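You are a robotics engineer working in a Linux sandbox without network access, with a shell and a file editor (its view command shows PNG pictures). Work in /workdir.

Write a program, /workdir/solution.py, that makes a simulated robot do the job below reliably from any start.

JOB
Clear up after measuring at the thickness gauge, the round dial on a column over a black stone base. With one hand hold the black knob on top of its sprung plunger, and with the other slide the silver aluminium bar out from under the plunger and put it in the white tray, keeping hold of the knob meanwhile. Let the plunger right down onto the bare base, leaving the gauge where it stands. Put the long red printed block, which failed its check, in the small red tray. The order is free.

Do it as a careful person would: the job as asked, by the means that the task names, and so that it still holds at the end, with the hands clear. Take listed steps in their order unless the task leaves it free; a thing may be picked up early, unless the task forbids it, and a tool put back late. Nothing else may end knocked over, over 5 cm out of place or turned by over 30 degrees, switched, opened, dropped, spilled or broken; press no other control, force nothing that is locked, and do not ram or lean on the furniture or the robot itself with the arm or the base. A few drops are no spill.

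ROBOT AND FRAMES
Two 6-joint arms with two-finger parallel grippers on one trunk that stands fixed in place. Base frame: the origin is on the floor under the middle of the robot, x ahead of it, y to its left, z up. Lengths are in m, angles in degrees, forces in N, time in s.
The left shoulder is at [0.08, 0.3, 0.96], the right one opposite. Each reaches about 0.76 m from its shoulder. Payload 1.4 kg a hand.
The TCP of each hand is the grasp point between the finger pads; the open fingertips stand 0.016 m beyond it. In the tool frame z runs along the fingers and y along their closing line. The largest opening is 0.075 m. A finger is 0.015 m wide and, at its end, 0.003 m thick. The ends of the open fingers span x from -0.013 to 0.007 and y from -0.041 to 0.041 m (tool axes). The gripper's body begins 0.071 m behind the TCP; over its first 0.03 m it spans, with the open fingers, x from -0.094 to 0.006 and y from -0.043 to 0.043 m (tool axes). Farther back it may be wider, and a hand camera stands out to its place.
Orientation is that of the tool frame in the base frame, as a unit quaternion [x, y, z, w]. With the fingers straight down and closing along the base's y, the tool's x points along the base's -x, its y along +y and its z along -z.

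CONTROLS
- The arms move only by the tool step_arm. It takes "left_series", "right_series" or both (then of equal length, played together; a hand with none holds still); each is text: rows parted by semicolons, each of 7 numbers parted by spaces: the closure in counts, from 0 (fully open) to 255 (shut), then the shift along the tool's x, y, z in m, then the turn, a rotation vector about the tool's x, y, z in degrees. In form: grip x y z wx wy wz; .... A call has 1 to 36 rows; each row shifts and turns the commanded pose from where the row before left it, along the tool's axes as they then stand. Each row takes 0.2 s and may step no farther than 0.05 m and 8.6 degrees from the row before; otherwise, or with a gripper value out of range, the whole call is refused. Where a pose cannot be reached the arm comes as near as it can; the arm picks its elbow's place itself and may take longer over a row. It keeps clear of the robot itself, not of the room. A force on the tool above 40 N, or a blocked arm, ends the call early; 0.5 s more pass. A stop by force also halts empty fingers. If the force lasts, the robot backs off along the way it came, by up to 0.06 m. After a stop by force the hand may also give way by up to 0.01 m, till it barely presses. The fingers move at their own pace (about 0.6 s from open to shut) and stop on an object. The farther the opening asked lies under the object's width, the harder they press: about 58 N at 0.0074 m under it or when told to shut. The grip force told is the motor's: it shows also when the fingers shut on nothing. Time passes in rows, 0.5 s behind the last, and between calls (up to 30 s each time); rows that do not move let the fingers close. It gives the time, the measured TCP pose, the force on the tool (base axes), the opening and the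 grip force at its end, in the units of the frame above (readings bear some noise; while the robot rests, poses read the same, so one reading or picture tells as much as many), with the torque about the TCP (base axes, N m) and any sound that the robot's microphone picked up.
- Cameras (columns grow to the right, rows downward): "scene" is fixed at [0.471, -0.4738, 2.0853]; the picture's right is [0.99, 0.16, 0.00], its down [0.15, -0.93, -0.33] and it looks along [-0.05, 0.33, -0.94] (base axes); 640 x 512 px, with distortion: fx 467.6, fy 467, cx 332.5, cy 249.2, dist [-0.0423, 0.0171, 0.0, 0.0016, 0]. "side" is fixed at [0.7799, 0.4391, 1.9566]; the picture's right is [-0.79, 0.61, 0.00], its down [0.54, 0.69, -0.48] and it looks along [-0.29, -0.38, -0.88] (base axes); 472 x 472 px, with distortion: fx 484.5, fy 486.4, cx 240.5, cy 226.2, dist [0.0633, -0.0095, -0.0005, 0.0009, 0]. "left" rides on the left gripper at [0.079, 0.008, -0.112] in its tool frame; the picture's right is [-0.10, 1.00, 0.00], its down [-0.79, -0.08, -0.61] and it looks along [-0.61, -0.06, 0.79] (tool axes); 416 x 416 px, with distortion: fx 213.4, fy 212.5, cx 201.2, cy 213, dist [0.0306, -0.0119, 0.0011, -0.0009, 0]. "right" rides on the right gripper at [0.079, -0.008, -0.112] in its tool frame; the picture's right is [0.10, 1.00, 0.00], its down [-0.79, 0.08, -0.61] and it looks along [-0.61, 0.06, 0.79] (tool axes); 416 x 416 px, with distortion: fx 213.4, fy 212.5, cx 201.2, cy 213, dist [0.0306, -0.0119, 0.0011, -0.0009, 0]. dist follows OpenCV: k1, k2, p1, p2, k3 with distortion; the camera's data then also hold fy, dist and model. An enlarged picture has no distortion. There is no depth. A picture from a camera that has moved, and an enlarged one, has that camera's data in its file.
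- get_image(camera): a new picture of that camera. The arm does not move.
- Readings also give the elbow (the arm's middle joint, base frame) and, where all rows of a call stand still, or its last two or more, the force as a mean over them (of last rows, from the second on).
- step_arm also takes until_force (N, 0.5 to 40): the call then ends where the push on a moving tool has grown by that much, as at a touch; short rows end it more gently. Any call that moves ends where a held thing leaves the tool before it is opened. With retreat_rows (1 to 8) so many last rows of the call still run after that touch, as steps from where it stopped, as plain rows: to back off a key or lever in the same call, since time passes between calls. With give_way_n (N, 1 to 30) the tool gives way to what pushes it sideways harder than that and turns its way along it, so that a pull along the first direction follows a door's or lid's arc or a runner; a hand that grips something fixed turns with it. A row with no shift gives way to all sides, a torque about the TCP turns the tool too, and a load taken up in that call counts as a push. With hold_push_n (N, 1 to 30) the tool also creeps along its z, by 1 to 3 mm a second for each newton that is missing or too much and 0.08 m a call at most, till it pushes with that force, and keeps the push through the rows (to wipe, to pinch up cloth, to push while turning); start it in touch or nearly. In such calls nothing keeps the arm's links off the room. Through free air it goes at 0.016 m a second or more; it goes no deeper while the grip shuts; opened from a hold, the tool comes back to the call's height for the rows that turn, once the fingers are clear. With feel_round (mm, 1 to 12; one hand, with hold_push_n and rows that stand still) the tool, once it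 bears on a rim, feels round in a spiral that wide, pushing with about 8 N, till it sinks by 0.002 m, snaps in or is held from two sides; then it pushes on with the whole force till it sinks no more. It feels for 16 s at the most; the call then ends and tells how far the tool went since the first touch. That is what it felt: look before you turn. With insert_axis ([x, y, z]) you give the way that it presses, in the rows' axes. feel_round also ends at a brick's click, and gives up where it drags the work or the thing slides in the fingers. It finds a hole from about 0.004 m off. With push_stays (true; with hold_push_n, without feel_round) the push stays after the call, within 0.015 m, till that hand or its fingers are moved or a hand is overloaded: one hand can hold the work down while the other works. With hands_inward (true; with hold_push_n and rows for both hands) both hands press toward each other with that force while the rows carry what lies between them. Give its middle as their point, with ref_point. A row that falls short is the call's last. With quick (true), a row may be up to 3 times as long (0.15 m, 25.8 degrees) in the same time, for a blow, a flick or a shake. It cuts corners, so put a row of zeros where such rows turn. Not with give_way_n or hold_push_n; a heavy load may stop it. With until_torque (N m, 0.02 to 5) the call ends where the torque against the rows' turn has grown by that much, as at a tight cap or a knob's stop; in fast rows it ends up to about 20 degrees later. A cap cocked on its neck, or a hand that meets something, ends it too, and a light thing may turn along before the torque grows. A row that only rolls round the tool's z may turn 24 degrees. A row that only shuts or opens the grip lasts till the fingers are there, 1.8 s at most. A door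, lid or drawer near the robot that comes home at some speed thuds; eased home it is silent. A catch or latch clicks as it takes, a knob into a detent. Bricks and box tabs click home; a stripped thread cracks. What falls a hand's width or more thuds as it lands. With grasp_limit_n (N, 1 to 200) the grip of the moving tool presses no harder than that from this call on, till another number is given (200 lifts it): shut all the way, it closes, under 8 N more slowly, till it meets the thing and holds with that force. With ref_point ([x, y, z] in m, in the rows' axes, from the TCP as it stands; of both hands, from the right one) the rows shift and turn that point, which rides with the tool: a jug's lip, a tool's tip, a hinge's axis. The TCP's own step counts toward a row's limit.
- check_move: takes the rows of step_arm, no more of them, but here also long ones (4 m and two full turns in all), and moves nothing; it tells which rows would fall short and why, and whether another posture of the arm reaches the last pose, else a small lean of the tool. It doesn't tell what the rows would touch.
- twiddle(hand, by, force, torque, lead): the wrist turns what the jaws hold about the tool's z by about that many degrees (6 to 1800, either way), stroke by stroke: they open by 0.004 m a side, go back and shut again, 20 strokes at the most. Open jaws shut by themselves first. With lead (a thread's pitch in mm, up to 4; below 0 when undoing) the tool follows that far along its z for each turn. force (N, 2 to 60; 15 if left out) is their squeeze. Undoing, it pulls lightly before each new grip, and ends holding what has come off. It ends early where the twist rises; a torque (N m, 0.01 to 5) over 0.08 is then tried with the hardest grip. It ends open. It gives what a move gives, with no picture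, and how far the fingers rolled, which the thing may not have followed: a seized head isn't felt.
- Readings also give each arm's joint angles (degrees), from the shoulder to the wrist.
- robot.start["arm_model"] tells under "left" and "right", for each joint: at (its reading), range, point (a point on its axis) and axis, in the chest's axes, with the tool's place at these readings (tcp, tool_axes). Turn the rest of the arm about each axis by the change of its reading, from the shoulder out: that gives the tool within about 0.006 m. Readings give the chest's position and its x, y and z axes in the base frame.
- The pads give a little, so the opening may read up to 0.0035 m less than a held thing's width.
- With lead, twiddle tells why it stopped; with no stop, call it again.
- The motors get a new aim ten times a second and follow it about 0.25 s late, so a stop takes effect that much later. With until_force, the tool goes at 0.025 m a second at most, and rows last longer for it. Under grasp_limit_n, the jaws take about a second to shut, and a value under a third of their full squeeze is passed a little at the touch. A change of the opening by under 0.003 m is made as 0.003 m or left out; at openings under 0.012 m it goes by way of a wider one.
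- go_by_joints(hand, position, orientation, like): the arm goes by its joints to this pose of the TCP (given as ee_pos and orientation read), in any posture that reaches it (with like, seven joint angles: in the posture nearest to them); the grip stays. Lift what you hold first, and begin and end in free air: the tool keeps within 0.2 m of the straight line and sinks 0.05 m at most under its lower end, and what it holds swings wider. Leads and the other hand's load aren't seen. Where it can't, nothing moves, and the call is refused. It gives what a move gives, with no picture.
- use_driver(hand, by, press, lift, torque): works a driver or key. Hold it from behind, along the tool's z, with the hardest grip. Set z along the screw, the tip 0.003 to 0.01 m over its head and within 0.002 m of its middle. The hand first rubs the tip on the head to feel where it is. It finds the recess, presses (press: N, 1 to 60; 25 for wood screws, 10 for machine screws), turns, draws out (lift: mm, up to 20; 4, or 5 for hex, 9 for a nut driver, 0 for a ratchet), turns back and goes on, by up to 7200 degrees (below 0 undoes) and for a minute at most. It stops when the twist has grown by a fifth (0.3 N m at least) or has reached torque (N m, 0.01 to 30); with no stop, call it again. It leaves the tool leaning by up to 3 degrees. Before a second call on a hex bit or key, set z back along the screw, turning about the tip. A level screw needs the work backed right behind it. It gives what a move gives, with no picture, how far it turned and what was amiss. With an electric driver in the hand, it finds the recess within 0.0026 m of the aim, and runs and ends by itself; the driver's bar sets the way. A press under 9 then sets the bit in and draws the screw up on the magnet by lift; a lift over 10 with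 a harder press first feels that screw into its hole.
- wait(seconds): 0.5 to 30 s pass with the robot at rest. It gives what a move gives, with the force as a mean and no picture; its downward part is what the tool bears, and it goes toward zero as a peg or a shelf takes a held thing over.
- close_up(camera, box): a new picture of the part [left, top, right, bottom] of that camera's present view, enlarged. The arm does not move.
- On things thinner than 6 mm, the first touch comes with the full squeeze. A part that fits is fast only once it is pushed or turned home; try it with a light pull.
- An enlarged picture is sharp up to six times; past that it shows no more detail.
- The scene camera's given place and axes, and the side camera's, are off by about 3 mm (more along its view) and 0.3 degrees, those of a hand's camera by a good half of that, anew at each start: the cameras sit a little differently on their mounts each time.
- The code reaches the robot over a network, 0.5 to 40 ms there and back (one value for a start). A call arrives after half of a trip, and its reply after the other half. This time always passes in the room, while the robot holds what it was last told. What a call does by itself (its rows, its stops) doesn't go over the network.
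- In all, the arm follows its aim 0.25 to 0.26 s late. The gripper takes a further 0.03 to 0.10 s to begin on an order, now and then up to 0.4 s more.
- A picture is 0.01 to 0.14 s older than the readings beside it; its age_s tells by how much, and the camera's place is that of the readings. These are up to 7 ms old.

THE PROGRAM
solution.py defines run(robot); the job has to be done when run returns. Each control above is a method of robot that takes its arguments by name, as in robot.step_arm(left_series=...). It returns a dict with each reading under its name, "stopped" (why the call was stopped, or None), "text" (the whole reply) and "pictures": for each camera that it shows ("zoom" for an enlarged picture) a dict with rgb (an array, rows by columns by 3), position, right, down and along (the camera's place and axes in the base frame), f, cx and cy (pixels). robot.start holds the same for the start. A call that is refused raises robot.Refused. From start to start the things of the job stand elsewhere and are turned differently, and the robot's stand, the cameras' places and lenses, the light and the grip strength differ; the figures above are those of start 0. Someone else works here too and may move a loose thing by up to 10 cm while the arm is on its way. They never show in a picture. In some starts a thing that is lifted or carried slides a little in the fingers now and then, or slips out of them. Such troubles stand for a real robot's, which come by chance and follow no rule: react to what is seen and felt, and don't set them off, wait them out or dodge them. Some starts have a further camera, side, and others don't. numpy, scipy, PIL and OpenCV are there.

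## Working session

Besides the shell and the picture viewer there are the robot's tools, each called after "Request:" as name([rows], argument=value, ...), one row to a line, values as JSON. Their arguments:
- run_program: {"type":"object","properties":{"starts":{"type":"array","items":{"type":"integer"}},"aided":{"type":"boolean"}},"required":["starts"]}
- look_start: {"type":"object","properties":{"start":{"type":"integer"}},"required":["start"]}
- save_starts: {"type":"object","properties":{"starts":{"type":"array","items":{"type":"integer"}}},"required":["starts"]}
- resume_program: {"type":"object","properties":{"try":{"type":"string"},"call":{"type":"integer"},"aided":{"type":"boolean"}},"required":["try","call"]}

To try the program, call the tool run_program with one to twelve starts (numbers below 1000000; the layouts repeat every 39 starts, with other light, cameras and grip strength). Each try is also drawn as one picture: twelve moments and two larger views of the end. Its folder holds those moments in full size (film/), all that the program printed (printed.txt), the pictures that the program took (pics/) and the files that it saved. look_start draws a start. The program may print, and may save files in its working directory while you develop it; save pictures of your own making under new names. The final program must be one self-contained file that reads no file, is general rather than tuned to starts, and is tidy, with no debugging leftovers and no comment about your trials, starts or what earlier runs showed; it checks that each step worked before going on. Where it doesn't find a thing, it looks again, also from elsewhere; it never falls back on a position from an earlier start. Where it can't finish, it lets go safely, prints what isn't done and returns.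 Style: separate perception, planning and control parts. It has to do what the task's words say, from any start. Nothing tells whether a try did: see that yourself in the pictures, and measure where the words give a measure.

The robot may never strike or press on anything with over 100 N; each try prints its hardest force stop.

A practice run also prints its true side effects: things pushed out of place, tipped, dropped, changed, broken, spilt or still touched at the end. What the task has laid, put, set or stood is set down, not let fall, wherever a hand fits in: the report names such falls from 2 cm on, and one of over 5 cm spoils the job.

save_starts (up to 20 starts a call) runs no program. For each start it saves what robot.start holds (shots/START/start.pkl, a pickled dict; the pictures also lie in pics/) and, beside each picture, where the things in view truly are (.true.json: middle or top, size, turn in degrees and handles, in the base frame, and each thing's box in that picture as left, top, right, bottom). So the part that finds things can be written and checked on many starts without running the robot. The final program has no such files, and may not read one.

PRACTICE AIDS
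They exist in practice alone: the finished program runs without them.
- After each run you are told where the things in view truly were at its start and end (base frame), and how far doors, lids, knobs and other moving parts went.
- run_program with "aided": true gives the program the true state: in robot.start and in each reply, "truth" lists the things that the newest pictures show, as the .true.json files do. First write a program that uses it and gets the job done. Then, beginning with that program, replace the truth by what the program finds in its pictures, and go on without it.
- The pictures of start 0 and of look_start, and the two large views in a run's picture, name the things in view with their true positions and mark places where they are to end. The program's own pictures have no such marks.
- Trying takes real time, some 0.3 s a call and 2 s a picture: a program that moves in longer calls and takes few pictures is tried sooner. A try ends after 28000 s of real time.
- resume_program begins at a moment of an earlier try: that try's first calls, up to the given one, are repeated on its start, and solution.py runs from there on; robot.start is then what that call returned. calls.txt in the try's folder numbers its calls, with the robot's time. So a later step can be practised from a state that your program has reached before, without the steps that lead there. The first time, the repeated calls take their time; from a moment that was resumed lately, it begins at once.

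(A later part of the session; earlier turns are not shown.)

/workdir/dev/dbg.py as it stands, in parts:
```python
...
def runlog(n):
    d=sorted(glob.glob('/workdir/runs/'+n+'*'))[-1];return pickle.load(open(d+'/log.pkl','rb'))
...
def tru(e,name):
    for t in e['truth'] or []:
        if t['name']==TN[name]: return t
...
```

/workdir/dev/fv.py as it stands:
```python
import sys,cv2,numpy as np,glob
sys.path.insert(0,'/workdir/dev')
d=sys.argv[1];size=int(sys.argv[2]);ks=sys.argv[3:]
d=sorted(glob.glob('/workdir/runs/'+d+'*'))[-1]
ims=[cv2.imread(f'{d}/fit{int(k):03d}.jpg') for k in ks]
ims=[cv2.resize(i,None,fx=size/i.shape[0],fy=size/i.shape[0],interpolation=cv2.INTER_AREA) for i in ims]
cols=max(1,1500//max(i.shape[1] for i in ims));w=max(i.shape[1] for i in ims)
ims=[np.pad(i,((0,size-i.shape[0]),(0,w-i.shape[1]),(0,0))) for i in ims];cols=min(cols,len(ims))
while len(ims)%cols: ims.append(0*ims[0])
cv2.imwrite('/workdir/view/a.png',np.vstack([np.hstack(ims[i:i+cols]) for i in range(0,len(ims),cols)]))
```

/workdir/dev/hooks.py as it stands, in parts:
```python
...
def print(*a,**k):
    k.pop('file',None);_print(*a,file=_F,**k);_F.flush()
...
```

Request:
run_program(starts=[238,241,266,253,254,255,256,257,258,259], aided=true)

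```text
start 238: the program ran to its end; ended at 367 s after 279 calls; force stops 0; side effects: none; picture: runs/015_start238/film.png
truly, at the start (base frame, m): thickness gauge lifting knob middle [0.547, -0.32, 1.087], slid to 0.0195 (shut 0.0, open 0.04); profile offcut middle [0.552, -0.31, 0.91], turned -90.0 degrees; flake tray middle [0.699, -0.152, 0.88], turned -23.0 degrees; rough printed block middle [0.622, -0.587, 0.872], turned 72.0 degrees; red parts tray middle [0.621, -0.712, 0.873], turned 180.0 degrees; thickness gauge zero button middle [0.53, -0.32, 1.003], slid to -0.0 (shut 0.0, open 0.003); thickness gauge middle [0.58, -0.32, 0.975], turned -90.0 degrees; assembly bench swatches drawer middle [0.696, 0.33, 0.745], slid to 0.0 (shut 0.0, open 0.33); thickness gauge power switch middle [0.61, -0.32, 1.037], turned to -12.0 degrees (shut -12.0, open 12.0); flexible printed bumper middle [0.8, 0.27, 0.87]; flexible printed bumper middle [0.8, 0.37, 0.87]; assembly bench fittings drawer middle [0.696, -0.22, 0.745], slid to 0.0 (shut 0.0, open 0.33)
truly, at the end (base frame, m): thickness gauge lifting knob middle [0.547, -0.32, 1.067], slid to -0.0 (shut 0.0, open 0.04); profile offcut middle [0.707, -0.158, 0.874], turned -84.0 degrees; flake tray middle [0.697, -0.155, 0.88], turned -22.0 degrees; rough printed block middle [0.617, -0.713, 0.876], turned 84.0 degrees; red parts tray middle [0.616, -0.712, 0.873], turned 177.0 degrees; thickness gauge zero button middle [0.53, -0.32, 1.003], slid to -0.0 (shut 0.0, open 0.003); thickness gauge middle [0.58, -0.32, 0.975], turned -90.0 degrees; thickness gauge power switch middle [0.61, -0.32, 1.037], turned to -12.0 degrees (shut -12.0, open 12.0)
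truly, parts that move: thickness gauge lifting knob slides from 0 (shut) to 40 (open) mm: 19.5 at the start, -0 to 32.8 on the way, -0 at the end; thickness gauge zero button slides from 0 (shut) to 3 (open) mm: -0 at the start, -0 to -0 on the way, -0 at the end; assembly bench swatches drawer slides from 0 (shut) to 330 (open) mm: 0 at the start, 0 to 0 on the way, 0 at the end; thickness gauge power switch turns from -12 (shut) to 12 (open) degrees: -12 at the start, -12 to -12 on the way, -12 at the end; assembly bench fittings drawer slides from 0 (shut) to 330 (open) mm: 0 at the start, 0 to 0 on the way, 0 at the end; assembly bench prints drawer slides from 0 (shut) to 330 (open) mm: 0 at the start, 0 to 0 on the way, 0 at the end; cell tester cradle spring contact slides from 0 (shut) to 5 (open) mm: -0 at the start, -0 to -0 on the way, -0 at the end; second printed roller bearing slides from 0 (shut) to 6 (open) mm: 0 at the start, 0 to 0 on the way, 0 at the end
 212.9 the left arm does not reach that far

start 241: the program ran to its end; ended at 421 s after 327 calls; force stops 0; side effects: none; picture: runs/015_start241/film.png
truly, at the start (base frame, m): thickness gauge lifting knob middle [0.497, -0.37, 1.087], slid to 0.0195 (shut 0.0, open 0.04); profile offcut middle [0.502, -0.36, 0.91], turned -90.0 degrees; flake tray middle [0.656, -0.219, 0.88], turned 177.0 degrees; rough printed block middle [0.665, -0.595, 0.872], turned -144.0 degrees; red parts tray middle [0.596, -0.72, 0.873], turned -164.0 degrees; assembly bench swatches drawer middle [0.646, 0.28, 0.745], slid to 0.0 (shut 0.0, open 0.33); thickness gauge zero button middle [0.48, -0.37, 1.003], slid to -0.0 (shut 0.0, open 0.003); thickness gauge middle [0.53,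 -0.37, 0.975], turned -90.0 degrees
truly, at the end (base frame, m): thickness gauge lifting knob middle [0.497, -0.37, 1.067], slid to -0.0 (shut 0.0, open 0.04); profile offcut middle [0.66, -0.222, 0.874], turned -64.0 degrees; flake tray middle [0.654, -0.221, 0.88], turned 177.0 degrees; rough printed block middle [0.57, -0.694, 0.876], turned -95.0 degrees; red parts tray middle [0.568, -0.699, 0.873], turned 174.0 degrees; thickness gauge zero button middle [0.481, -0.37, 1.003], slid to -0.0 (shut 0.0, open 0.003); thickness gauge power switch middle [0.56, -0.37, 1.037], turned to -12.0 degrees (shut -12.0, open 12.0); thickness gauge middle [0.53, -0.37, 0.975], turned -90.0 degrees; assembly bench swatches drawer middle [0.646, 0.28, 0.745], slid to 0.0 (shut 0.0, open 0.33); assembly bench fittings drawer middle [0.646, -0.27, 0.745], slid to 0.0 (shut 0.0, open 0.33); printed bracket middle [0.75, -0.33, 0.877], turned -90.0 degrees; flexible printed bumper middle [0.75, 0.32, 0.87]; flexible printed bumper middle [0.75, 0.22, 0.87]
truly, parts that move: thickness gauge lifting knob slides from 0 (shut) to 40 (open) mm: 19.5 at the start, -0 to 29.7 on the way, -0 at the end; assembly bench swatches drawer slides from 0 (shut) to 330 (open) mm: 0 at the start, 0 to 0 on the way, 0 at the end; thickness gauge zero button slides from 0 (shut) to 3 (open) mm: -0 at the start, -0 to -0 on the way, -0 at the end; thickness gauge power switch turns from -12 (shut) to 12 (open) degrees: -12 at the start, -12 to -12 on the way, -12 at the end; assembly bench fittings drawer slides from 0 (shut) to 330 (open) mm: 0 at the start, 0 to 0 on the way, 0 at the end; assembly bench prints drawer slides from 0 (shut) to 330 (open) mm: 0 at the start, 0 to 0 on the way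, 0 at the end; second printed roller bearing slides from 0 (shut) to 6 (open) mm: 0 at the start, 0 to 0 on the way, 0 at the end; first printed roller bearing slides from 0 (shut) to 6 (open) mm: 0 at the start, 0 to 0 on the way, 0 at the end
  24.5 the block is not where it was
  56.2 the block or the red tray is out of reach

start 266: the program ran to its end; ended at 257 s after 203 calls; force stops 0; side effects: none; picture: runs/015_start266/film.png
truly, at the start (base frame, m): thickness gauge lifting knob middle [0.547, -0.32, 1.087], slid to 0.0195 (shut 0.0, open 0.04); profile offcut middle [0.552, -0.31, 0.91], turned -90.0 degrees; flake tray middle [0.611, -0.04, 0.88], turned 111.0 degrees; rough printed block middle [0.554, -0.512, 0.872], turned 37.0 degrees; red parts tray middle [0.647, -0.713, 0.873], turned 24.0 degrees; thickness gauge zero button middle [0.53, -0.32, 1.003], slid to -0.0 (shut 0.0, open 0.003); thickness gauge middle [0.58, -0.32, 0.975], turned -90.0 degrees; assembly bench swatches drawer middle [0.696, 0.33, 0.745], slid to 0.0 (shut 0.0, open 0.33); thickness gauge power switch middle [0.61, -0.32, 1.037], turned to -12.0 degrees (shut -12.0, open 12.0); flexible printed bumper middle [0.8, 0.27, 0.87]; flexible printed bumper middle [0.8, 0.37, 0.87]; assembly bench fittings drawer middle [0.696, -0.22, 0.745], slid to 0.0 (shut 0.0, open 0.33)
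truly, at the end (base frame, m): thickness gauge lifting knob middle [0.547, -0.32, 1.067], slid to -0.0 (shut 0.0, open 0.04); profile offcut middle [0.616, -0.042, 0.874], turned -15.0 degrees; flake tray middle [0.611, -0.04, 0.88], turned 111.0 degrees; rough printed block middle [0.617, -0.692, 0.876], turned 93.0 degrees; red parts tray middle [0.616, -0.691, 0.873], turned 3.0 degrees; thickness gauge zero button middle [0.53, -0.32, 1.003], slid to -0.0 (shut 0.0, open 0.003); thickness gauge middle [0.58, -0.32, 0.975], turned -90.0 degrees; thickness gauge power switch middle [0.61, -0.32, 1.037], turned to -12.0 degrees (shut -12.0, open 12.0); assembly bench swatches drawer middle [0.696, 0.33, 0.745], slid to 0.0 (shut 0.0, open 0.33)
truly, parts that move: thickness gauge lifting knob slides from 0 (shut) to 40 (open) mm: 19.5 at the start, 0 to 34.7 on the way, -0 at the end; thickness gauge zero button slides from 0 (shut) to 3 (open) mm: -0 at the start, -0 to -0 on the way, -0 at the end; assembly bench swatches drawer slides from 0 (shut) to 330 (open) mm: 0 at the start, 0 to 0 on the way, 0 at the end; thickness gauge power switch turns from -12 (shut) to 12 (open) degrees: -12 at the start, -12 to -12 on the way, -12 at the end; assembly bench fittings drawer slides from 0 (shut) to 330 (open) mm: 0 at the start, 0 to 0 on the way, 0 at the end; assembly bench prints drawer slides from 0 (shut) to 330 (open) mm: 0 at the start, 0 to 0 on the way, 0 at the end; cell tester cradle spring contact slides from 0 (shut) to 5 (open) mm: -0 at the start, -0 to -0 on the way, -0 at the end; second printed roller bearing slides from 0 (shut) to 6 (open) mm: 0 at the start, 0 to 0 on the way, 0 at the end
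   4.3 the block or the red tray is out of reach
 215.9 something is in the way of the left hand

start 253: the program ran to its end; ended at 193 s after 171 calls; force stops 0; side effects: none; picture: runs/015_start253/film.png
truly, at the start (base frame, m): thickness gauge lifting knob middle [0.497, -0.02, 1.087], slid to 0.0195 (shut 0.0, open 0.04); profile offcut middle [0.502, -0.01, 0.91], turned -90.0 degrees; flake tray middle [0.582, 0.236, 0.88], turned -84.0 degrees; rough printed block middle [0.646, -0.352, 0.872], turned 164.0 degrees; red parts tray middle [0.607, -0.247, 0.873], turned 15.0 degrees; thickness gauge middle [0.53, -0.02, 0.975], turned -90.0 degrees; thickness gauge zero button middle [0.48, -0.02, 1.003], slid to -0.0 (shut 0.0, open 0.003); assembly bench prints drawer middle [0.646, -0.47, 0.745], slid to 0.0 (shut 0.0, open 0.33); thickness gauge power switch middle [0.56, -0.02, 1.037], turned to -12.0 degrees (shut -12.0, open 12.0); assembly bench fittings drawer middle [0.646, 0.08, 0.745], slid to 0.0 (shut 0.0, open 0.33); printed gear middle [0.76, 0.27, 0.869], turned -90.0 degrees; printed knob middle [0.75, -0.17, 0.871], turned -90.0 degrees; ribbon roll middle [0.78, -0.34, 0.881], turned -90.0 degrees; ribbon roll middle [0.78, -0.25, 0.881], turned -90.0 degrees; printed housing middle [0.78, 0.36, 0.869], turned -90.0 degrees; battery cell middle [0.765, -0.46, 0.869], turned -90.0 degrees
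truly, at the end (base frame, m): thickness gauge lifting knob middle [0.497, -0.02, 1.067], slid to -0.0 (shut 0.0, open 0.04); profile offcut middle [0.583, 0.235, 0.874], turned -31.0 degrees; flake tray middle [0.582, 0.236, 0.88], turned -85.0 degrees; rough printed block middle [0.611, -0.245, 0.876], turned 98.0 degrees; red parts tray middle [0.611, -0.246, 0.873], turned 11.0 degrees; thickness gauge zero button middle [0.48, -0.02, 1.003], slid to -0.0 (shut 0.0, open 0.003); thickness gauge power switch middle [0.56, -0.02, 1.037], turned to -12.0 degrees (shut -12.0, open 12.0); thickness gauge middle [0.53, -0.02, 0.975], turned -90.0 degrees; assembly bench prints drawer middle [0.646, -0.47, 0.745], slid to 0.0 (shut 0.0, open 0.33)
truly, parts that move: thickness gauge lifting knob slides from 0 (shut) to 40 (open) mm: 19.5 at the start, -0 to 32.3 on the way, -0 at the end; thickness gauge zero button slides from 0 (shut) to 3 (open) mm: -0 at the start, -0 to -0 on the way, -0 at the end; assembly bench prints drawer slides from 0 (shut) to 330 (open) mm: 0 at the start, 0 to 0 on the way, 0 at the end; thickness gauge power switch turns from -12 (shut) to 12 (open) degrees: -12 at the start, -12 to -12 on the way, -12 at the end; assembly bench fittings drawer slides from 0 (shut) to 330 (open) mm: 0 at the start, 0 to 0 on the way, 0 at the end; cell tester cradle spring contact slides from 0 (shut) to 5 (open) mm: -0 at the start, -0 to -0 on the way, -0 at the end; second printed roller bearing slides from 0 (shut) to 6 (open) mm: 0 at the start, 0 to 0 on the way, 0 at the end; first printed roller bearing slides from 0 (shut) to 6 (open) mm: 0 at the start, 0 to 0 on the way, 0 at the end
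  20.7 the block is not where it was

start 254: the program ran to its end; ended at 173 s after 150 calls; force stops 0; side effects: none; picture: runs/015_start254/film.png
truly, at the start (base frame, m): thickness gauge lifting knob middle [0.497, 0.03, 1.087], slid to 0.0195 (shut 0.0, open 0.04); profile offcut middle [0.502, 0.04, 0.91], turned -90.0 degrees; flake tray middle [0.559, 0.386, 0.88], turned 169.0 degrees; rough printed block middle [0.537, -0.241, 0.872], turned -32.0 degrees; red parts tray middle [0.53, -0.349, 0.873], turned -124.0 degrees; thickness gauge middle [0.53, 0.03, 0.975], turned -90.0 degrees; thickness gauge zero button middle [0.48, 0.03, 1.003], slid to -0.0 (shut 0.0, open 0.003); assembly bench prints drawer middle [0.646, -0.42, 0.745], slid to 0.0 (shut 0.0, open 0.33); assembly bench fittings drawer middle [0.646, 0.13, 0.745], slid to 0.0 (shut 0.0, open 0.33); thickness gauge power switch middle [0.56, 0.03, 1.037], turned to -12.0 degrees (shut -12.0, open 12.0); printed gear middle [0.76, 0.32, 0.869], turned -90.0 degrees; battery cell middle [0.765, -0.41, 0.869], turned -90.0 degrees; ribbon roll middle [0.78, -0.29, 0.881], turned -90.0 degrees; printed housing middle [0.78, 0.41, 0.869], turned -90.0 degrees; first printed roller bearing middle [0.79, 0.23, 0.879], slid to 0.0 (shut 0.0, open 0.006); printed roller middle [0.79, 0.23, 0.868], turned -90.0 degrees
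truly, at the end (base frame, m): thickness gauge lifting knob middle [0.497, 0.03, 1.067], slid to -0.0 (shut 0.0, open 0.04); profile offcut middle [0.562, 0.388, 0.874], turned 46.0 degrees; flake tray middle [0.559, 0.386, 0.88], turned 169.0 degrees; rough printed block middle [0.532, -0.348, 0.876], turned -36.0 degrees; red parts tray middle [0.53, -0.345, 0.873], turned -127.0 degrees; thickness gauge zero button middle [0.48, 0.03, 1.003], slid to -0.0 (shut 0.0, open 0.003); thickness gauge middle [0.53, 0.03, 0.975], turned -90.0 degrees; thickness gauge power switch middle [0.56, 0.03, 1.037], turned to -12.0 degrees (shut -12.0, open 12.0); assembly bench prints drawer middle [0.646, -0.42, 0.745], slid to 0.0 (shut 0.0, open 0.33); assembly bench fittings drawer middle [0.646, 0.13, 0.745], slid to 0.0 (shut 0.0, open 0.33); printed gear middle [0.76, 0.32, 0.869], turned -90.0 degrees
truly, parts that move: thickness gauge lifting knob slides from 0 (shut) to 40 (open) mm: 19.5 at the start, -0 to 33.7 on the way, -0 at the end; thickness gauge zero button slides from 0 (shut) to 3 (open) mm: -0 at the start, -0 to -0 on the way, -0 at the end; assembly bench prints drawer slides from 0 (shut) to 330 (open) mm: 0 at the start, 0 to 0 on the way, 0 at the end; assembly bench fittings drawer slides from 0 (shut) to 330 (open) mm: 0 at the start, 0 to 0 on the way, 0 at the end; thickness gauge power switch turns from -12 (shut) to 12 (open) degrees: -12 at the start, -12 to -12 on the way, -12 at the end; first printed roller bearing slides from 0 (shut) to 6 (open) mm: 0 at the start, 0 to 0 on the way, 0 at the end; second printed roller bearing slides from 0 (shut) to 6 (open) mm: 0 at the start, 0 to 0 on the way, 0 at the end; third printed roller bearing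 slides from 0 (shut) to 6 (open) mm: 0 at the start, 0 to 0 on the way, 0 at the end

start 255: the program ran to its end; ended at 173 s after 144 calls; force stops 0; side effects: none; picture: runs/015_start255/film.png
truly, at the start (base frame, m): thickness gauge lifting knob middle [0.497, 0.03, 1.087], slid to 0.0195 (shut 0.0, open 0.04); profile offcut middle [0.502, 0.04, 0.91], turned -90.0 degrees; flake tray middle [0.554, 0.409, 0.88], turned -83.0 degrees; rough printed block middle [0.677, -0.142, 0.872], turned -79.0 degrees; red parts tray middle [0.67, -0.318, 0.873], turned 160.0 degrees; thickness gauge middle [0.53, 0.03, 0.975], turned -90.0 degrees; thickness gauge zero button middle [0.48, 0.03, 1.003], slid to -0.0 (shut 0.0, open 0.003); assembly bench prints drawer middle [0.646, -0.42, 0.745], slid to 0.0 (shut 0.0, open 0.33); assembly bench fittings drawer middle [0.646, 0.13, 0.745], slid to 0.0 (shut 0.0, open 0.33); thickness gauge power switch middle [0.56, 0.03, 1.037], turned to -12.0 degrees (shut -12.0, open 12.0); printed gear middle [0.76, 0.32, 0.869], turned -90.0 degrees; ribbon roll middle [0.78, -0.29, 0.881], turned -90.0 degrees; battery cell middle [0.765, -0.41, 0.869], turned -90.0 degrees; printed housing middle [0.78, 0.41, 0.869], turned -90.0 degrees; ribbon roll middle [0.78, -0.2, 0.881], turned -90.0 degrees; first printed roller bearing middle [0.79, 0.23, 0.879], slid to 0.0 (shut 0.0, open 0.006)
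truly, at the end (base frame, m): thickness gauge lifting knob middle [0.497, 0.03, 1.067], slid to -0.0 (shut 0.0, open 0.04); profile offcut middle [0.557, 0.411, 0.874], turned 37.0 degrees; flake tray middle [0.554, 0.409, 0.88], turned -83.0 degrees; rough printed block middle [0.675, -0.315, 0.876], turned -106.0 degrees; red parts tray middle [0.674, -0.319, 0.873], turned 163.0 degrees; thickness gauge zero button middle [0.481, 0.03, 1.003], slid to -0.0 (shut 0.0, open 0.003); thickness gauge middle [0.53, 0.03, 0.975], turned -90.0 degrees; thickness gauge power switch middle [0.56, 0.03, 1.037], turned to -12.0 degrees (shut -12.0, open 12.0); assembly bench prints drawer middle [0.646, -0.42, 0.745], slid to 0.0 (shut 0.0, open 0.33); assembly bench fittings drawer middle [0.646, 0.13, 0.745], slid to 0.0 (shut 0.0, open 0.33); printed gear middle [0.76, 0.32, 0.869], turned -90.0 degrees
truly, parts that move: thickness gauge lifting knob slides from 0 (shut) to 40 (open) mm: 19.5 at the start, -0 to 33.2 on the way, -0 at the end; thickness gauge zero button slides from 0 (shut) to 3 (open) mm: -0 at the start, -0 to -0 on the way, -0 at the end; assembly bench prints drawer slides from 0 (shut) to 330 (open) mm: 0 at the start, 0 to 0 on the way, 0 at the end; assembly bench fittings drawer slides from 0 (shut) to 330 (open) mm: 0 at the start, 0 to 0 on the way, 0 at the end; thickness gauge power switch turns from -12 (shut) to 12 (open) degrees: -12 at the start, -12 to -12 on the way, -12 at the end; first printed roller bearing slides from 0 (shut) to 6 (open) mm: 0 at the start, 0 to 0 on the way, 0 at the end; cell tester cradle spring contact slides from 0 (shut) to 5 (open) mm: -0 at the start, -0 to -0 on the way, -0 at the end; tag printer print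 button slides from 0 (shut) to 3 (open) mm: -0 at the start, -0 to -0 on the way, -0 at the end

start 256: the program ran to its end; ended at 313 s after 273 calls; force stops 0; side effects: none; picture: runs/015_start256/film.png
truly, at the start (base frame, m): thickness gauge lifting knob middle [0.547, 0.03, 1.087], slid to 0.0195 (shut 0.0, open 0.04); profile offcut middle [0.552, 0.04, 0.91], turned -90.0 degrees; flake tray middle [0.676, 0.372, 0.88], turned 118.0 degrees; rough printed block middle [0.562, -0.161, 0.872], turned 113.0 degrees; red parts tray middle [0.643, -0.415, 0.873], turned -54.0 degrees; thickness gauge zero button middle [0.53, 0.03, 1.003], slid to -0.0 (shut 0.0, open 0.003); thickness gauge middle [0.58, 0.03, 0.975], turned -90.0 degrees; assembly bench prints drawer middle [0.696, -0.42, 0.745], slid to 0.0 (shut 0.0, open 0.33); assembly bench fittings drawer middle [0.696, 0.13, 0.745], slid to 0.0 (shut 0.0, open 0.33); thickness gauge power switch middle [0.61, 0.03, 1.037], turned to -12.0 degrees (shut -12.0, open 12.0); printed gear middle [0.81, 0.32, 0.869], turned -90.0 degrees; battery cell middle [0.815, -0.41, 0.869], turned -90.0 degrees; ribbon roll middle [0.83, -0.29, 0.881], turned -90.0 degrees; printed knob middle [0.8, -0.12, 0.871], turned -90.0 degrees; ribbon roll middle [0.83, -0.2, 0.881], turned -90.0 degrees; printed housing middle [0.83, 0.41, 0.869], turned -90.0 degrees
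truly, at the end (base frame, m): thickness gauge lifting knob middle [0.547, 0.03, 1.067], slid to -0.0 (shut 0.0, open 0.04); profile offcut middle [0.552, 0.12, 0.895], turned -95.0 degrees; flake tray middle [0.676, 0.372, 0.88], turned 118.0 degrees; rough printed block middle [0.642, -0.415, 0.876], turned 36.0 degrees; red parts tray middle [0.642, -0.413, 0.873], turned -54.0 degrees; thickness gauge zero button middle [0.53, 0.03, 1.003], slid to -0.0 (shut 0.0, open 0.003); thickness gauge middle [0.58, 0.03, 0.975], turned -90.0 degrees; thickness gauge power switch middle [0.61, 0.03, 1.037], turned to -12.0 degrees (shut -12.0, open 12.0)
truly, parts that move: thickness gauge lifting knob slides from 0 (shut) to 40 (open) mm: 19.5 at the start, -0 to 28.1 on the way, -0 at the end; thickness gauge zero button slides from 0 (shut) to 3 (open) mm: -0 at the start, -0 to -0 on the way, -0 at the end; assembly bench prints drawer slides from 0 (shut) to 330 (open) mm: 0 at the start, 0 to 0 on the way, 0 at the end; assembly bench fittings drawer slides from 0 (shut) to 330 (open) mm: 0 at the start, 0 to 0 on the way, 0 at the end; thickness gauge power switch turns from -12 (shut) to 12 (open) degrees: -12 at the start, -12 to -12 on the way, -12 at the end; second printed roller bearing slides from 0 (shut) to 6 (open) mm: 0 at the start, 0 to 0 on the way, 0 at the end; first printed roller bearing slides from 0 (shut) to 6 (open) mm: 0 at the start, 0 to 0 on the way, 0 at the end; third printed roller bearing slides from 0 (shut) to 6 (open) mm: 0 at the start, 0 to 0 on the way, 0 at the end
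  23.9 the block is not where it was
 140.2 the left arm was stopped: stopped in row 6 (left hand): the held thing left the tool; the 
 165.9 the bar is not where it was
 191.3 the bar is not where it was
 230.9 the bar is not squarely between the fingers
 251.2 the bar is not squarely between the fingers
 278.3 the bar is not squarely between the fingers
 292.8 the bar is not where it was
NOT DONE putting the bar in the white tray the bar is not where it was

start 257: the program ran to its end; ended at 241 s after 209 calls; force stops 0; side effects: none; picture: runs/015_start257/film.png
truly, at the start (base frame, m): thickness gauge lifting knob middle [0.547, 0.03, 1.087], slid to 0.0195 (shut 0.0, open 0.04); profile offcut middle [0.552, 0.04, 0.91], turned -90.0 degrees; flake tray middle [0.641, 0.369, 0.88], turned -176.0 degrees; rough printed block middle [0.649, -0.214, 0.872], turned -66.0 degrees; red parts tray middle [0.701, -0.375, 0.873], turned 168.0 degrees; thickness gauge zero button middle [0.53, 0.03, 1.003], slid to -0.0 (shut 0.0, open 0.003); thickness gauge middle [0.58, 0.03, 0.975], turned -90.0 degrees; assembly bench prints drawer middle [0.696, -0.42, 0.745], slid to 0.0 (shut 0.0, open 0.33); assembly bench fittings drawer middle [0.696, 0.13, 0.745], slid to 0.0 (shut 0.0, open 0.33); thickness gauge power switch middle [0.61, 0.03, 1.037], turned to -12.0 degrees (shut -12.0, open 12.0); printed gear middle [0.81, 0.32, 0.869], turned -90.0 degrees; battery cell middle [0.815, -0.41, 0.869], turned -90.0 degrees; ribbon roll middle [0.83, -0.29, 0.881], turned -90.0 degrees; printed knob middle [0.8, -0.12, 0.871], turned -90.0 degrees; ribbon roll middle [0.83, -0.2, 0.881], turned -90.0 degrees; printed housing middle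 [0.83, 0.41, 0.869], turned -90.0 degrees
truly, at the end (base frame, m): thickness gauge lifting knob middle [0.547, 0.03, 1.067], slid to -0.0 (shut 0.0, open 0.04); profile offcut middle [0.643, 0.373, 0.874], turned 58.0 degrees; flake tray middle [0.641, 0.369, 0.88], turned -176.0 degrees; rough printed block middle [0.616, -0.371, 0.885], turned -96.0 degrees; red parts tray middle [0.693, -0.374, 0.873], turned 172.0 degrees; thickness gauge zero button middle [0.53, 0.03, 1.003], slid to -0.0 (shut 0.0, open 0.003); thickness gauge middle [0.58, 0.03, 0.975], turned -90.0 degrees; thickness gauge power switch middle [0.61, 0.03, 1.037], turned to -12.0 degrees (shut -12.0, open 12.0)
truly, parts that move: thickness gauge lifting knob slides from 0 (shut) to 40 (open) mm: 19.5 at the start, -0 to 33.1 on the way, -0 at the end; thickness gauge zero button slides from 0 (shut) to 3 (open) mm: -0 at the start, -0 to -0 on the way, -0 at the end; assembly bench prints drawer slides from 0 (shut) to 330 (open) mm: 0 at the start, 0 to 0 on the way, 0 at the end; assembly bench fittings drawer slides from 0 (shut) to 330 (open) mm: 0 at the start, 0 to 0 on the way, 0 at the end; thickness gauge power switch turns from -12 (shut) to 12 (open) degrees: -12 at the start, -12 to -12 on the way, -12 at the end; tag printer power switch turns from -12 (shut) to 12 (open) degrees: -12 at the start, -12 to -12 on the way, -12 at the end; cell tester cradle spring contact slides from 0 (shut) to 5 (open) mm: -0 at the start, -0 to -0 on the way, -0 at the end; second printed roller bearing slides from 0 (shut) to 6 (open) mm: 0 at the start, 0 to 0 on the way, 0 at the end
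  34.7 the right arm was stopped: stopped in row 7 (right hand): the held thing left the tool; th
  81.6 the red tray is not where it was
  86.3 the red tray is not where it was
  90.7 the red tray is not where it was
  95.1 the red tray is not where it was
 101.8 the red tray is not where it was
 108.8 the red tray is not where it was
NOT DONE putting the block in the red tray the red tray is not where it was

start 258: the program ran to its end; ended at 175 s after 148 calls; force stops 0; side effects: none; picture: runs/015_start258/film.png
truly, at the start (base frame, m): thickness gauge lifting knob middle [0.547, 0.03, 1.087], slid to 0.0195 (shut 0.0, open 0.04); profile offcut middle [0.552, 0.04, 0.91], turned -90.0 degrees; flake tray middle [0.619, 0.222, 0.88], turned 143.0 degrees; rough printed block middle [0.602, -0.155, 0.872], turned -86.0 degrees; red parts tray middle [0.659, -0.432, 0.873], turned 145.0 degrees; thickness gauge zero button middle [0.53, 0.03, 1.003], slid to -0.0 (shut 0.0, open 0.003); thickness gauge middle [0.58, 0.03, 0.975], turned -90.0 degrees; assembly bench prints drawer middle [0.696, -0.42, 0.745], slid to 0.0 (shut 0.0, open 0.33); assembly bench fittings drawer middle [0.696, 0.13, 0.745], slid to 0.0 (shut 0.0, open 0.33); thickness gauge power switch middle [0.61, 0.03, 1.037], turned to -12.0 degrees (shut -12.0, open 12.0); printed gear middle [0.81, 0.32, 0.869], turned -90.0 degrees; battery cell middle [0.815, -0.41, 0.869], turned -90.0 degrees; ribbon roll middle [0.83, -0.29, 0.881], turned -90.0 degrees; printed knob middle [0.8, -0.12, 0.871], turned -90.0 degrees; ribbon roll middle [0.83, -0.2, 0.881], turned -90.0 degrees; printed housing middle [0.83, 0.41, 0.869], turned -90.0 degrees
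truly, at the end (base frame, m): thickness gauge lifting knob middle [0.547, 0.03, 1.067], slid to -0.0 (shut 0.0, open 0.04); profile offcut middle [0.622, 0.223, 0.874], turned 19.0 degrees; flake tray middle [0.619, 0.222, 0.88], turned 142.0 degrees; rough printed block middle [0.654, -0.433, 0.876], turned -125.0 degrees; red parts tray middle [0.655, -0.431, 0.873], turned 147.0 degrees; thickness gauge zero button middle [0.531, 0.03, 1.003], slid to -0.0 (shut 0.0, open 0.003); thickness gauge middle [0.58, 0.03, 0.975], turned -90.0 degrees; thickness gauge power switch middle [0.61, 0.03, 1.037], turned to -12.0 degrees (shut -12.0, open 12.0)
truly, parts that move: thickness gauge lifting knob slides from 0 (shut) to 40 (open) mm: 19.5 at the start, -0 to 28.8 on the way, -0 at the end; thickness gauge zero button slides from 0 (shut) to 3 (open) mm: -0 at the start, -0 to -0 on the way, -0 at the end; assembly bench prints drawer slides from 0 (shut) to 330 (open) mm: 0 at the start, 0 to 0 on the way, 0 at the end; assembly bench fittings drawer slides from 0 (shut) to 330 (open) mm: 0 at the start, 0 to 0 on the way, 0 at the end; thickness gauge power switch turns from -12 (shut) to 12 (open) degrees: -12 at the start, -12 to -12 on the way, -12 at the end; cell tester cradle spring contact slides from 0 (shut) to 5 (open) mm: -0 at the start, -0 to -0 on the way, -0 at the end; second printed roller bearing slides from 0 (shut) to 6 (open) mm: 0 at the start, 0 to 0 on the way, 0 at the end; first printed roller bearing slides from 0 (shut) to 6 (open) mm: 0 at the start, 0 to 0 on the way, 0 at the end

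start 259: the program ran to its end; ended at 183 s after 151 calls; force stops 0; side effects: none; picture: runs/015_start259/film.png
truly, at the start (base frame, m): thickness gauge lifting knob middle [0.497, 0.03, 1.087], slid to 0.0195 (shut 0.0, open 0.04); profile offcut middle [0.502, 0.04, 0.91], turned -90.0 degrees; flake tray middle [0.542, 0.339, 0.88], turned 124.0 degrees; rough printed block middle [0.488, -0.167, 0.872], turned 157.0 degrees; red parts tray middle [0.64, -0.257, 0.873], turned -7.0 degrees; thickness gauge middle [0.53, 0.03, 0.975], turned -90.0 degrees; thickness gauge zero button middle [0.48, 0.03, 1.003], slid to -0.0 (shut 0.0, open 0.003); assembly bench prints drawer middle [0.646, -0.42, 0.745], slid to 0.0 (shut 0.0, open 0.33); assembly bench fittings drawer middle [0.646, 0.13, 0.745], slid to 0.0 (shut 0.0, open 0.33); thickness gauge power switch middle [0.56, 0.03, 1.037], turned to -12.0 degrees (shut -12.0, open 12.0); printed gear middle [0.76, 0.32, 0.869], turned -90.0 degrees; ribbon roll middle [0.78, -0.29, 0.881], turned -90.0 degrees; battery cell middle [0.765, -0.41, 0.869], turned -90.0 degrees; ribbon roll middle [0.78, -0.2, 0.881], turned -90.0 degrees; printed knob middle [0.75, -0.12, 0.871], turned -90.0 degrees; second printed housing brass insert middle [0.78, 0.41, 0.881], slid to 0.0 (shut 0.0, open 0.006)
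truly, at the end (base frame, m): thickness gauge lifting knob middle [0.497, 0.03, 1.067], slid to -0.0 (shut 0.0, open 0.04); profile offcut middle [0.546, 0.339, 0.874], turned 0.0 degrees; flake tray middle [0.542, 0.339, 0.88], turned 124.0 degrees; rough printed block middle [0.637, -0.252, 0.876], turned 83.0 degrees; red parts tray middle [0.638, -0.256, 0.873], turned -7.0 degrees; thickness gauge zero button middle [0.48, 0.03, 1.003], slid to -0.0 (shut 0.0, open 0.003); thickness gauge middle [0.53, 0.03, 0.975], turned -90.0 degrees; thickness gauge power switch middle [0.56, 0.03, 1.037], turned to -12.0 degrees (shut -12.0, open 12.0); assembly bench prints drawer middle [0.646, -0.42, 0.745], slid to 0.0 (shut 0.0, open 0.33); assembly bench fittings drawer middle [0.646, 0.13, 0.745], slid to 0.0 (shut 0.0, open 0.33); printed gear middle [0.76, 0.32, 0.869], turned -90.0 degrees
truly, parts that move: thickness gauge lifting knob slides from 0 (shut) to 40 (open) mm: 19.5 at the start, -0 to 32.5 on the way, -0 at the end; thickness gauge zero button slides from 0 (shut) to 3 (open) mm: -0 at the start, -0 to -0 on the way, -0 at the end; assembly bench prints drawer slides from 0 (shut) to 330 (open) mm: 0 at the start, 0 to 0 on the way, 0 at the end; assembly bench fittings drawer slides from 0 (shut) to 330 (open) mm: 0 at the start, 0 to 0 on the way, 0 at the end; thickness gauge power switch turns from -12 (shut) to 12 (open) degrees: -12 at the start, -12 to -12 on the way, -12 at the end; second printed housing brass insert slides from 0 (shut) to 6 (open) mm: 0 at the start, 0 to 0 on the way, 0 at the end; second printed roller bearing slides from 0 (shut) to 6 (open) mm: 0 at the start, 0 to 0 on the way, 0 at the end; first printed roller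 bearing slides from 0 (shut) to 6 (open) mm: 0 at the start, 0 to 0 on the way, 0 at the end
```

```bash
cd /workdir/dev; export OMP_NUM_THREADS=1 OPENBLAS_NUM_THREADS=1; awk '$1+0>=28 && $1+0<=92' ../runs/015_start257/log.txt | grep -vE "settle|creep|recover| open " | cut -c1-150 | head -70
```

```text
  30.0    grip r (40,) 39.3 35.0
  30.0 depart r 
  31.9 lay r red tray
  34.7   !! stopped in row 7 (right hand): the held thing left the tool; the commanded pose is now the measured one ['stopped: stopped in row 7 (right
  34.7 SETBACK the right arm was stopped: stopped in row 7 (right hand): the held thing left the tool; the commanded pose is now the measured one
  35.8 put r block,red tray
  35.8 locate r red tray
  35.8 locate r block
  35.8   examine#13 side block 0.61 [ 0.647 -0.237  0.872] 20 [0.38]
  35.8 pick r block,red tray
  35.8    plan choose_grasp w40 o66 hp[ 0. 50.] x0
  38.4 view r block
  40.0   look#14 r block 1 [0.91] [295] corr [-1.1 -4.8  1.3] [-0.2  0.  -0.7] own [0.7 1.3 0.5]
  40.0    plan choose_grasp w40 o66 hp[ 0. 50.] x0
  40.0 reach_down r block
  44.2   look#15 r block 1 [0.92] [281] corr [ 0.3  0.6 -0.6] [ 0.2 -0.1  0. ] own [-0. -0.  0.]
  44.2 align r block
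  45.5   look#16 r block 1 [0.91] [305] corr [ 0.  -0.1 -0.2] [ 0. -0.  0.] own [ 0.  0. -0.]
  45.5 descend r 
  50.4 take r block
  52.3    grip r (40,) 39.0 38.7
  52.3 depart r 
  54.2 lay r red tray
  57.0    load 0.89/115 [-0.1  0.1 -4.6] 0.3
  57.0   look#17 r red tray 1 [0.58] [299] corr [ 0.2  3.  -1.5] [ 0.6 -0.3  0.3] own [ 0.3 -0.5 -0.1]
  57.0 align r red tray
  58.4    load 0.92/121 [ 0.2 -0.1  0.1] 0.2
  58.4   look#18 r red tray 1 [0.6] [333] corr [ 0.4 -0.2 -0.3] [ 0.2 -0.2 -0.1] own [-0.   0.   0.1]
  58.4 descend r 
  65.7 let_go r 
  68.8 rise_from r red tray
  70.7 depart r 
  71.6 sees_inside r block,red tray
  71.6   look#19 r red tray 1 [0.62] [359] corr [ 1.2 -0.5 -1.8] [-0.2  0.4 -0.4] own [-2.2 -0.   1.6]
  71.6   inside#20 True 0.66/86 [ 0.695 -0.379  0.893]
  71.6 locate r red tray
  71.6 view r red tray
  75.4   look#21 r red tray 0 [0.38] [440] corr [0. 0. 0.] [0. 0. 0.] own [-0.4  0.2 -1.7]
  78.3   look#22 r red tray 1 [0.45] [440] corr [1.6 1.4 1. ] [ 0.4 -0.5  0.4] own [-0.2 -0.  -1. ]
  78.3 sees_inside r block,red tray
  78.3   look#23 r red tray 0 [0.38] [519] corr [0. 0. 0.] [0. 0. 0.] own [0.  0.1 0.1]
  81.6   look#24 r red tray 0 [0.39] [521] corr [0. 0. 0.] [0. 0. 0.] own [-0.1  0.   0. ]
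  81.6 SETBACK the red tray is not where it was
  81.6 put r block,red tray
  81.6 locate r red tray
  81.6   examine#25 side red tray 0.68 [ 0.688 -0.382  0.873] -9 [0.68]
  81.6 view r red tray
  83.5   look#26 r red tray 0 [0.31] [456] corr [0. 0. 0.] [0. 0. 0.] own [ 0.1  0.1 -1.7]
  86.3   look#27 r red tray 0 [0.31] [479] corr [0. 0. 0.] [0. 0. 0.] own [-0.3  0.  -1.1]
  86.3 SETBACK the red tray is not where it was
  86.3 put r block,red tray
  86.3 locate r red tray
  86.3   examine#28 side red tray 0.69 [ 0.688 -0.382  0.873] -9 [0.69]
  86.3 view r red tray
  87.9   look#29 r red tray 0 [0.33] [412] corr [0. 0. 0.] [0. 0. 0.] own [-0.2 -0.1 -1.7]
  90.7   look#30 r red tray 0 [0.34] [404] corr [0. 0. 0.] [0. 0. 0.] own [-0.  -0.2 -1.4]
  90.7 SETBACK the red tray is not where it was
  90.7 put r block,red tray
  90.7 locate r red tray
  90.7   examine#31 side red tray 0.69 [ 0.688 -0.382  0.873] -9 [0.69]
  90.7 view r red tray
```

```bash
cd /workdir/dev; export OMP_NUM_THREADS=1 OPENBLAS_NUM_THREADS=1; awk '$1+0>=125 && $1+0<=235' ../runs/015_start256/log.txt | grep -vE "settle|recover| open |align|descend" | cut -c1-150 | head -70
```

```text
 126.7    creep l 4 len 25 off [6.  2.7 2.8 0.4] F [-5.2, 0.6, -1.2]
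 126.7   look#40 l gauge,bar,plunger 3 [0.63 0.75 0.73] [289  80  47] corr [ 1.2  2.  -0.4] [ 0.  -0.   0.2] own [-0.1 -0.1  0.1 -0.3 -0.3 -0.4 -0. ]
 129.9   look#41 l gauge,bar,plunger 3 [0.67 0.72 0.7 ] [278  64  47] corr [-0.2  0.  -0.5] [-0.1  0.1 -0. ] own [ 0.  -0.  -0.1  0.  -0.  -0.   0.1]
 129.9 take l bar
 132.3    grip l (40,) 19.3 35.3
 138.0    creep l 6 len 35 off [4.  2.  0.9 1.9 2.9 2.1] F [-10.0, -2.1, -3.7]
 138.0 depart l 
 140.2   !! stopped in row 6 (left hand): the held thing left the tool; the commanded pose is now the measured one ['stopped: stopped in row 6 (left h
 140.2 SETBACK the left arm was stopped: stopped in row 6 (left hand): the held thing left the tool; the commanded pose is now the measured one
 141.4 put l bar,white tray
 141.4 locate l white tray
 141.4   examine#42 side white tray 0.79 [0.672 0.372 0.88 ] 28 [0.79]
 141.4 locate l bar
 141.4   examine#43 scene bar 0.59 [0.489 0.566 0.87 ] -96 [0.59]
 141.4   examine#44 scene bar 0.41 [0.697 0.326 0.87 ] 29 [0.41]
 141.4   examine#45 scene bar 0.55 [0.492 0.596 0.87 ] -96 [0.55]
 141.4   examine#46 scene bar 0.42 [ 0.565 -0.014  0.87 ] -2 [0.42]
 141.4   examine#47 scene bar 0.51 [0.496 0.627 0.87 ] -96 [0.51]
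 141.4   examine#48 scene bar 0.31 [ 0.512 -0.307  0.87 ] -90 [0.31]
 141.4   examine#49 scene bar 0.32 [ 0.512 -0.093  0.87 ] -90 [0.32]
 141.4   examine#50 scene bar 0.32 [ 0.26  -0.235  0.87 ] 45 [0.32]
 141.4 pick l bar,white tray
 141.4    plan choose_grasp w20 o46 hp[180.  45.] x0
 149.1 view l bar
 156.4   look#51 l bar 1 [0.53] [553] corr [ 11.3 -12.8  -9.6] [-3.2  0.2 -2.6] own [-0.6  0.8  1.9]
 156.4   examine#52 scene white tray 0.74 [0.677 0.373 0.88 ] 28 [0.74]
 156.4    plan choose_grasp w20 o46 hp[180.  45.] x0
 156.4 reach_down l bar
 160.7   look#53 l bar 1 [0.4] [676] corr [-1.7 -2.9  4.3] [-0.  -0.1 -0.1] own [ 0.4  0.7 -0.1]
 163.0    creep l 2 len 10 off [0.4 0.6] F [-2.2, -1.2, 0.6]
 163.0   look#54 l bar 0 [0.31] [698] corr [0. 0. 0.] [0. 0. 0.] own [0.8 0.2 1.5]
 165.9   look#55 l bar 0 [0.36] [619] corr [0. 0. 0.] [0. 0. 0.] own [0.8 1.5 0.9]
 165.9 SETBACK the bar is not where it was
 168.3 put l bar,white tray
 168.3 locate l white tray
 168.3   examine#56 scene white tray 0.72 [0.677 0.373 0.88 ] 28 [0.72]
 168.3 locate l bar
 168.3   examine#57 scene bar 0.42 [ 0.565 -0.014  0.87 ] -2 [0.42]
 168.3   examine#58 scene bar 0.40 [0.7   0.328 0.87 ] 29 [0.4]
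 168.3   examine#59 scene bar 0.29 [ 0.512 -0.304  0.87 ] -90 [0.29]
 168.3   examine#60 scene bar 0.33 [ 0.512 -0.087  0.87 ] -90 [0.33]
 168.3   examine#61 scene bar 0.32 [ 0.26  -0.234  0.87 ] 45 [0.32]
 168.3   examine#62 scene bar 0.34 [ 0.597 -0.015  0.87 ] -1 [0.41]
 168.3   examine#63 scene bar 0.30 [0.508 0.347 0.87 ] -90 [0.3]
 168.3   examine#64 scene bar 0.27 [0.659 0.423 0.87 ] 29 [0.27]
 168.3   examine#65 side bar 0.45 [0.482 0.232 0.87 ] -90 [0.45]
 168.3   examine#66 side bar 0.49 [0.482 0.163 0.87 ] -90 [0.49]
 168.3   examine#67 side bar 0.46 [0.482 0.275 0.87 ] -90 [0.46]
 168.3   examine#68 side bar 0.81 [0.554 0.114 0.87 ] -89 [0.81]
 168.3 pick l bar,white tray
 168.3    plan choose_grasp w20 o46 hp[ 0. 45.] x0
 177.6 view l bar
 183.8   look#69 l bar 1 [0.48] [514] corr [-2.6  3.  -4.7] [ 1.8 -0.7 -0.2] own [ 0.5 -0.2  0.1]
 183.8   examine#70 side white tray 0.80 [0.672 0.372 0.88 ] 28 [0.8]
 183.8    plan choose_grasp w20 o46 hp[ 0. 45.] x0
 183.8 reach_down l bar
 188.5   look#71 l bar 0 [0.17] [340] corr [0. 0. 0.] [0. 0. 0.] own [-0.1 -0.  -0.7]
 191.3   look#72 l bar 0 [0.35] [294] corr [0. 0. 0.] [0. 0. 0.] own [-1.3 -0.9 -2.6]
 191.3 SETBACK the bar is not where it was
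 193.9 put l bar,white tray
 193.9 locate l white tray
 193.9   examine#73 side white tray 0.79 [0.672 0.372 0.88 ] 28 [0.79]
 193.9 locate l bar
 193.9   examine#74 scene bar 0.52 [0.49  0.578 0.87 ] -96 [0.52]
 193.9   examine#75 scene bar 0.45 [0.485 0.529 0.87 ] -96 [0.45]
 193.9   examine#76 scene bar 0.53 [0.494 0.609 0.87 ] -96 [0.53]
 193.9   examine#77 scene bar 0.39 [ 0.563 -0.014  0.87 ] -2 [0.39]
 193.9   examine#78 scene bar 0.28 [ 0.508 -0.178  0.87 ] -90 [0.28]
 193.9   examine#79 scene bar 0.30 [ 0.512 -0.306  0.87 ] -90 [0.3]
 193.9   examine#80 scene bar 0.32 [ 0.26  -0.234  0.87 ] 45 [0.32]
```

```bash
cd /workdir/dev; export OMP_NUM_THREADS=1 OPENBLAS_NUM_THREADS=1; python fv.py 015_start257 330 17 18 19 20 21 23 25 26; cp ../view/a.png ../view/b.png; awk '$1+0>=58 && $1+0<=72' ../runs/015_start257/log.txt | cut -c1-120; python fv.py 015_start256 330 41 43 51 68 69 71 72 53; python - <<'E'
from dbg import *
L=runlog('015_start257')
for k in(18,19,21,25):
    e=L['fits'][k];b,t=tru(e,'block'),tru(e,'red tray');print(k,b and (b['centre'],b['yaw'],b['foot_top_z']),t and (t['centre'],t['yaw'],t['foot_top_z']))
L=runlog('015_start256')
for k in(41,43,68,71):
    e=L['fits'][k];b=tru(e,'bar');print(k,b and (b['centre'],b['yaw'],b['foot_top_z']))
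E
```

```text
  58.4    creep r 1 len 7 off [1.] F [-8.2, -0.2, -1.1]
  58.4    load 0.92/121 [ 0.2 -0.1  0.1] 0.2
  58.4   look#18 r red tray 1 [0.6] [333] corr [ 0.4 -0.2 -0.3] [ 0.2 -0.2 -0.1] own [-0.   0.   0.1]
  58.4 descend r 
  59.6    creep r 1 len 5 off [1.5] F [8.6, -1.2, 2.0]
  61.0    creep r 1 len 6 off [1.] F [-6.1, 0.2, -1.6]
  62.8    settle r 1 [2.7 0.3 6.1] -> [1.7 0.5 5.5] 1.8
  62.8    creep r 2 len 5 off [1.8 2.3] F [0.9, 0.1, -1.8]
  63.9    creep r 1 len 1 off [1.4] F [2.8, 0.6, -0.5]
  64.8    creep r 1 len 7 off [1.2] F [5.0, -0.6, -0.1]
  65.7    creep r 1 len 8 off [0.3] F [13.7, -1.4, -0.4]
  65.7 let_go r 
  67.7    open r ['45.0'] 43.7 0.1
  68.8    open r ['41.0'] 39.8 1.6
  68.8 rise_from r red tray
  70.7    creep r 2 len 12 off [1.7 1.7] F [-0.5, 0.2, -4.4]
  70.7 depart r 
  71.6 sees_inside r block,red tray
  71.6   look#19 r red tray 1 [0.62] [359] corr [ 1.2 -0.5 -1.8] [-0.2  0.4 -0.4] own [-2.2 -0.   1.6]
  71.6   inside#20 True 0.66/86 [ 0.695 -0.379  0.893]
  71.6 locate r red tray
  71.6 view r red tray
18 ([0.704, -0.375, 0.915], -99.0, [0.895, 0.935]) ([0.701, -0.375, 0.873], 168.0, [0.86, 0.886])
19 ([0.695, -0.375, 0.887], -98.0, [0.874, 0.9]) ([0.693, -0.375, 0.873], 172.0, [0.86, 0.886])
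21 ([0.635, -0.367, 0.928], -95.0, [0.909, 0.947]) ([0.692, -0.374, 0.873], 172.0, [0.86, 0.886])
25 ([0.635, -0.367, 0.93], -95.0, [0.91, 0.949]) ([0.692, -0.374, 0.873], 172.0, [0.86, 0.886])
41 ([0.55, 0.068, 0.91], -90.0, [0.9, 0.92])
43 ([0.552, 0.119, 0.895], -95.0, [0.86, 0.93])
68 ([0.552, 0.119, 0.895], -95.0, [0.86, 0.93])
71 ([0.552, 0.119, 0.895], -95.0, [0.86, 0.93])
```

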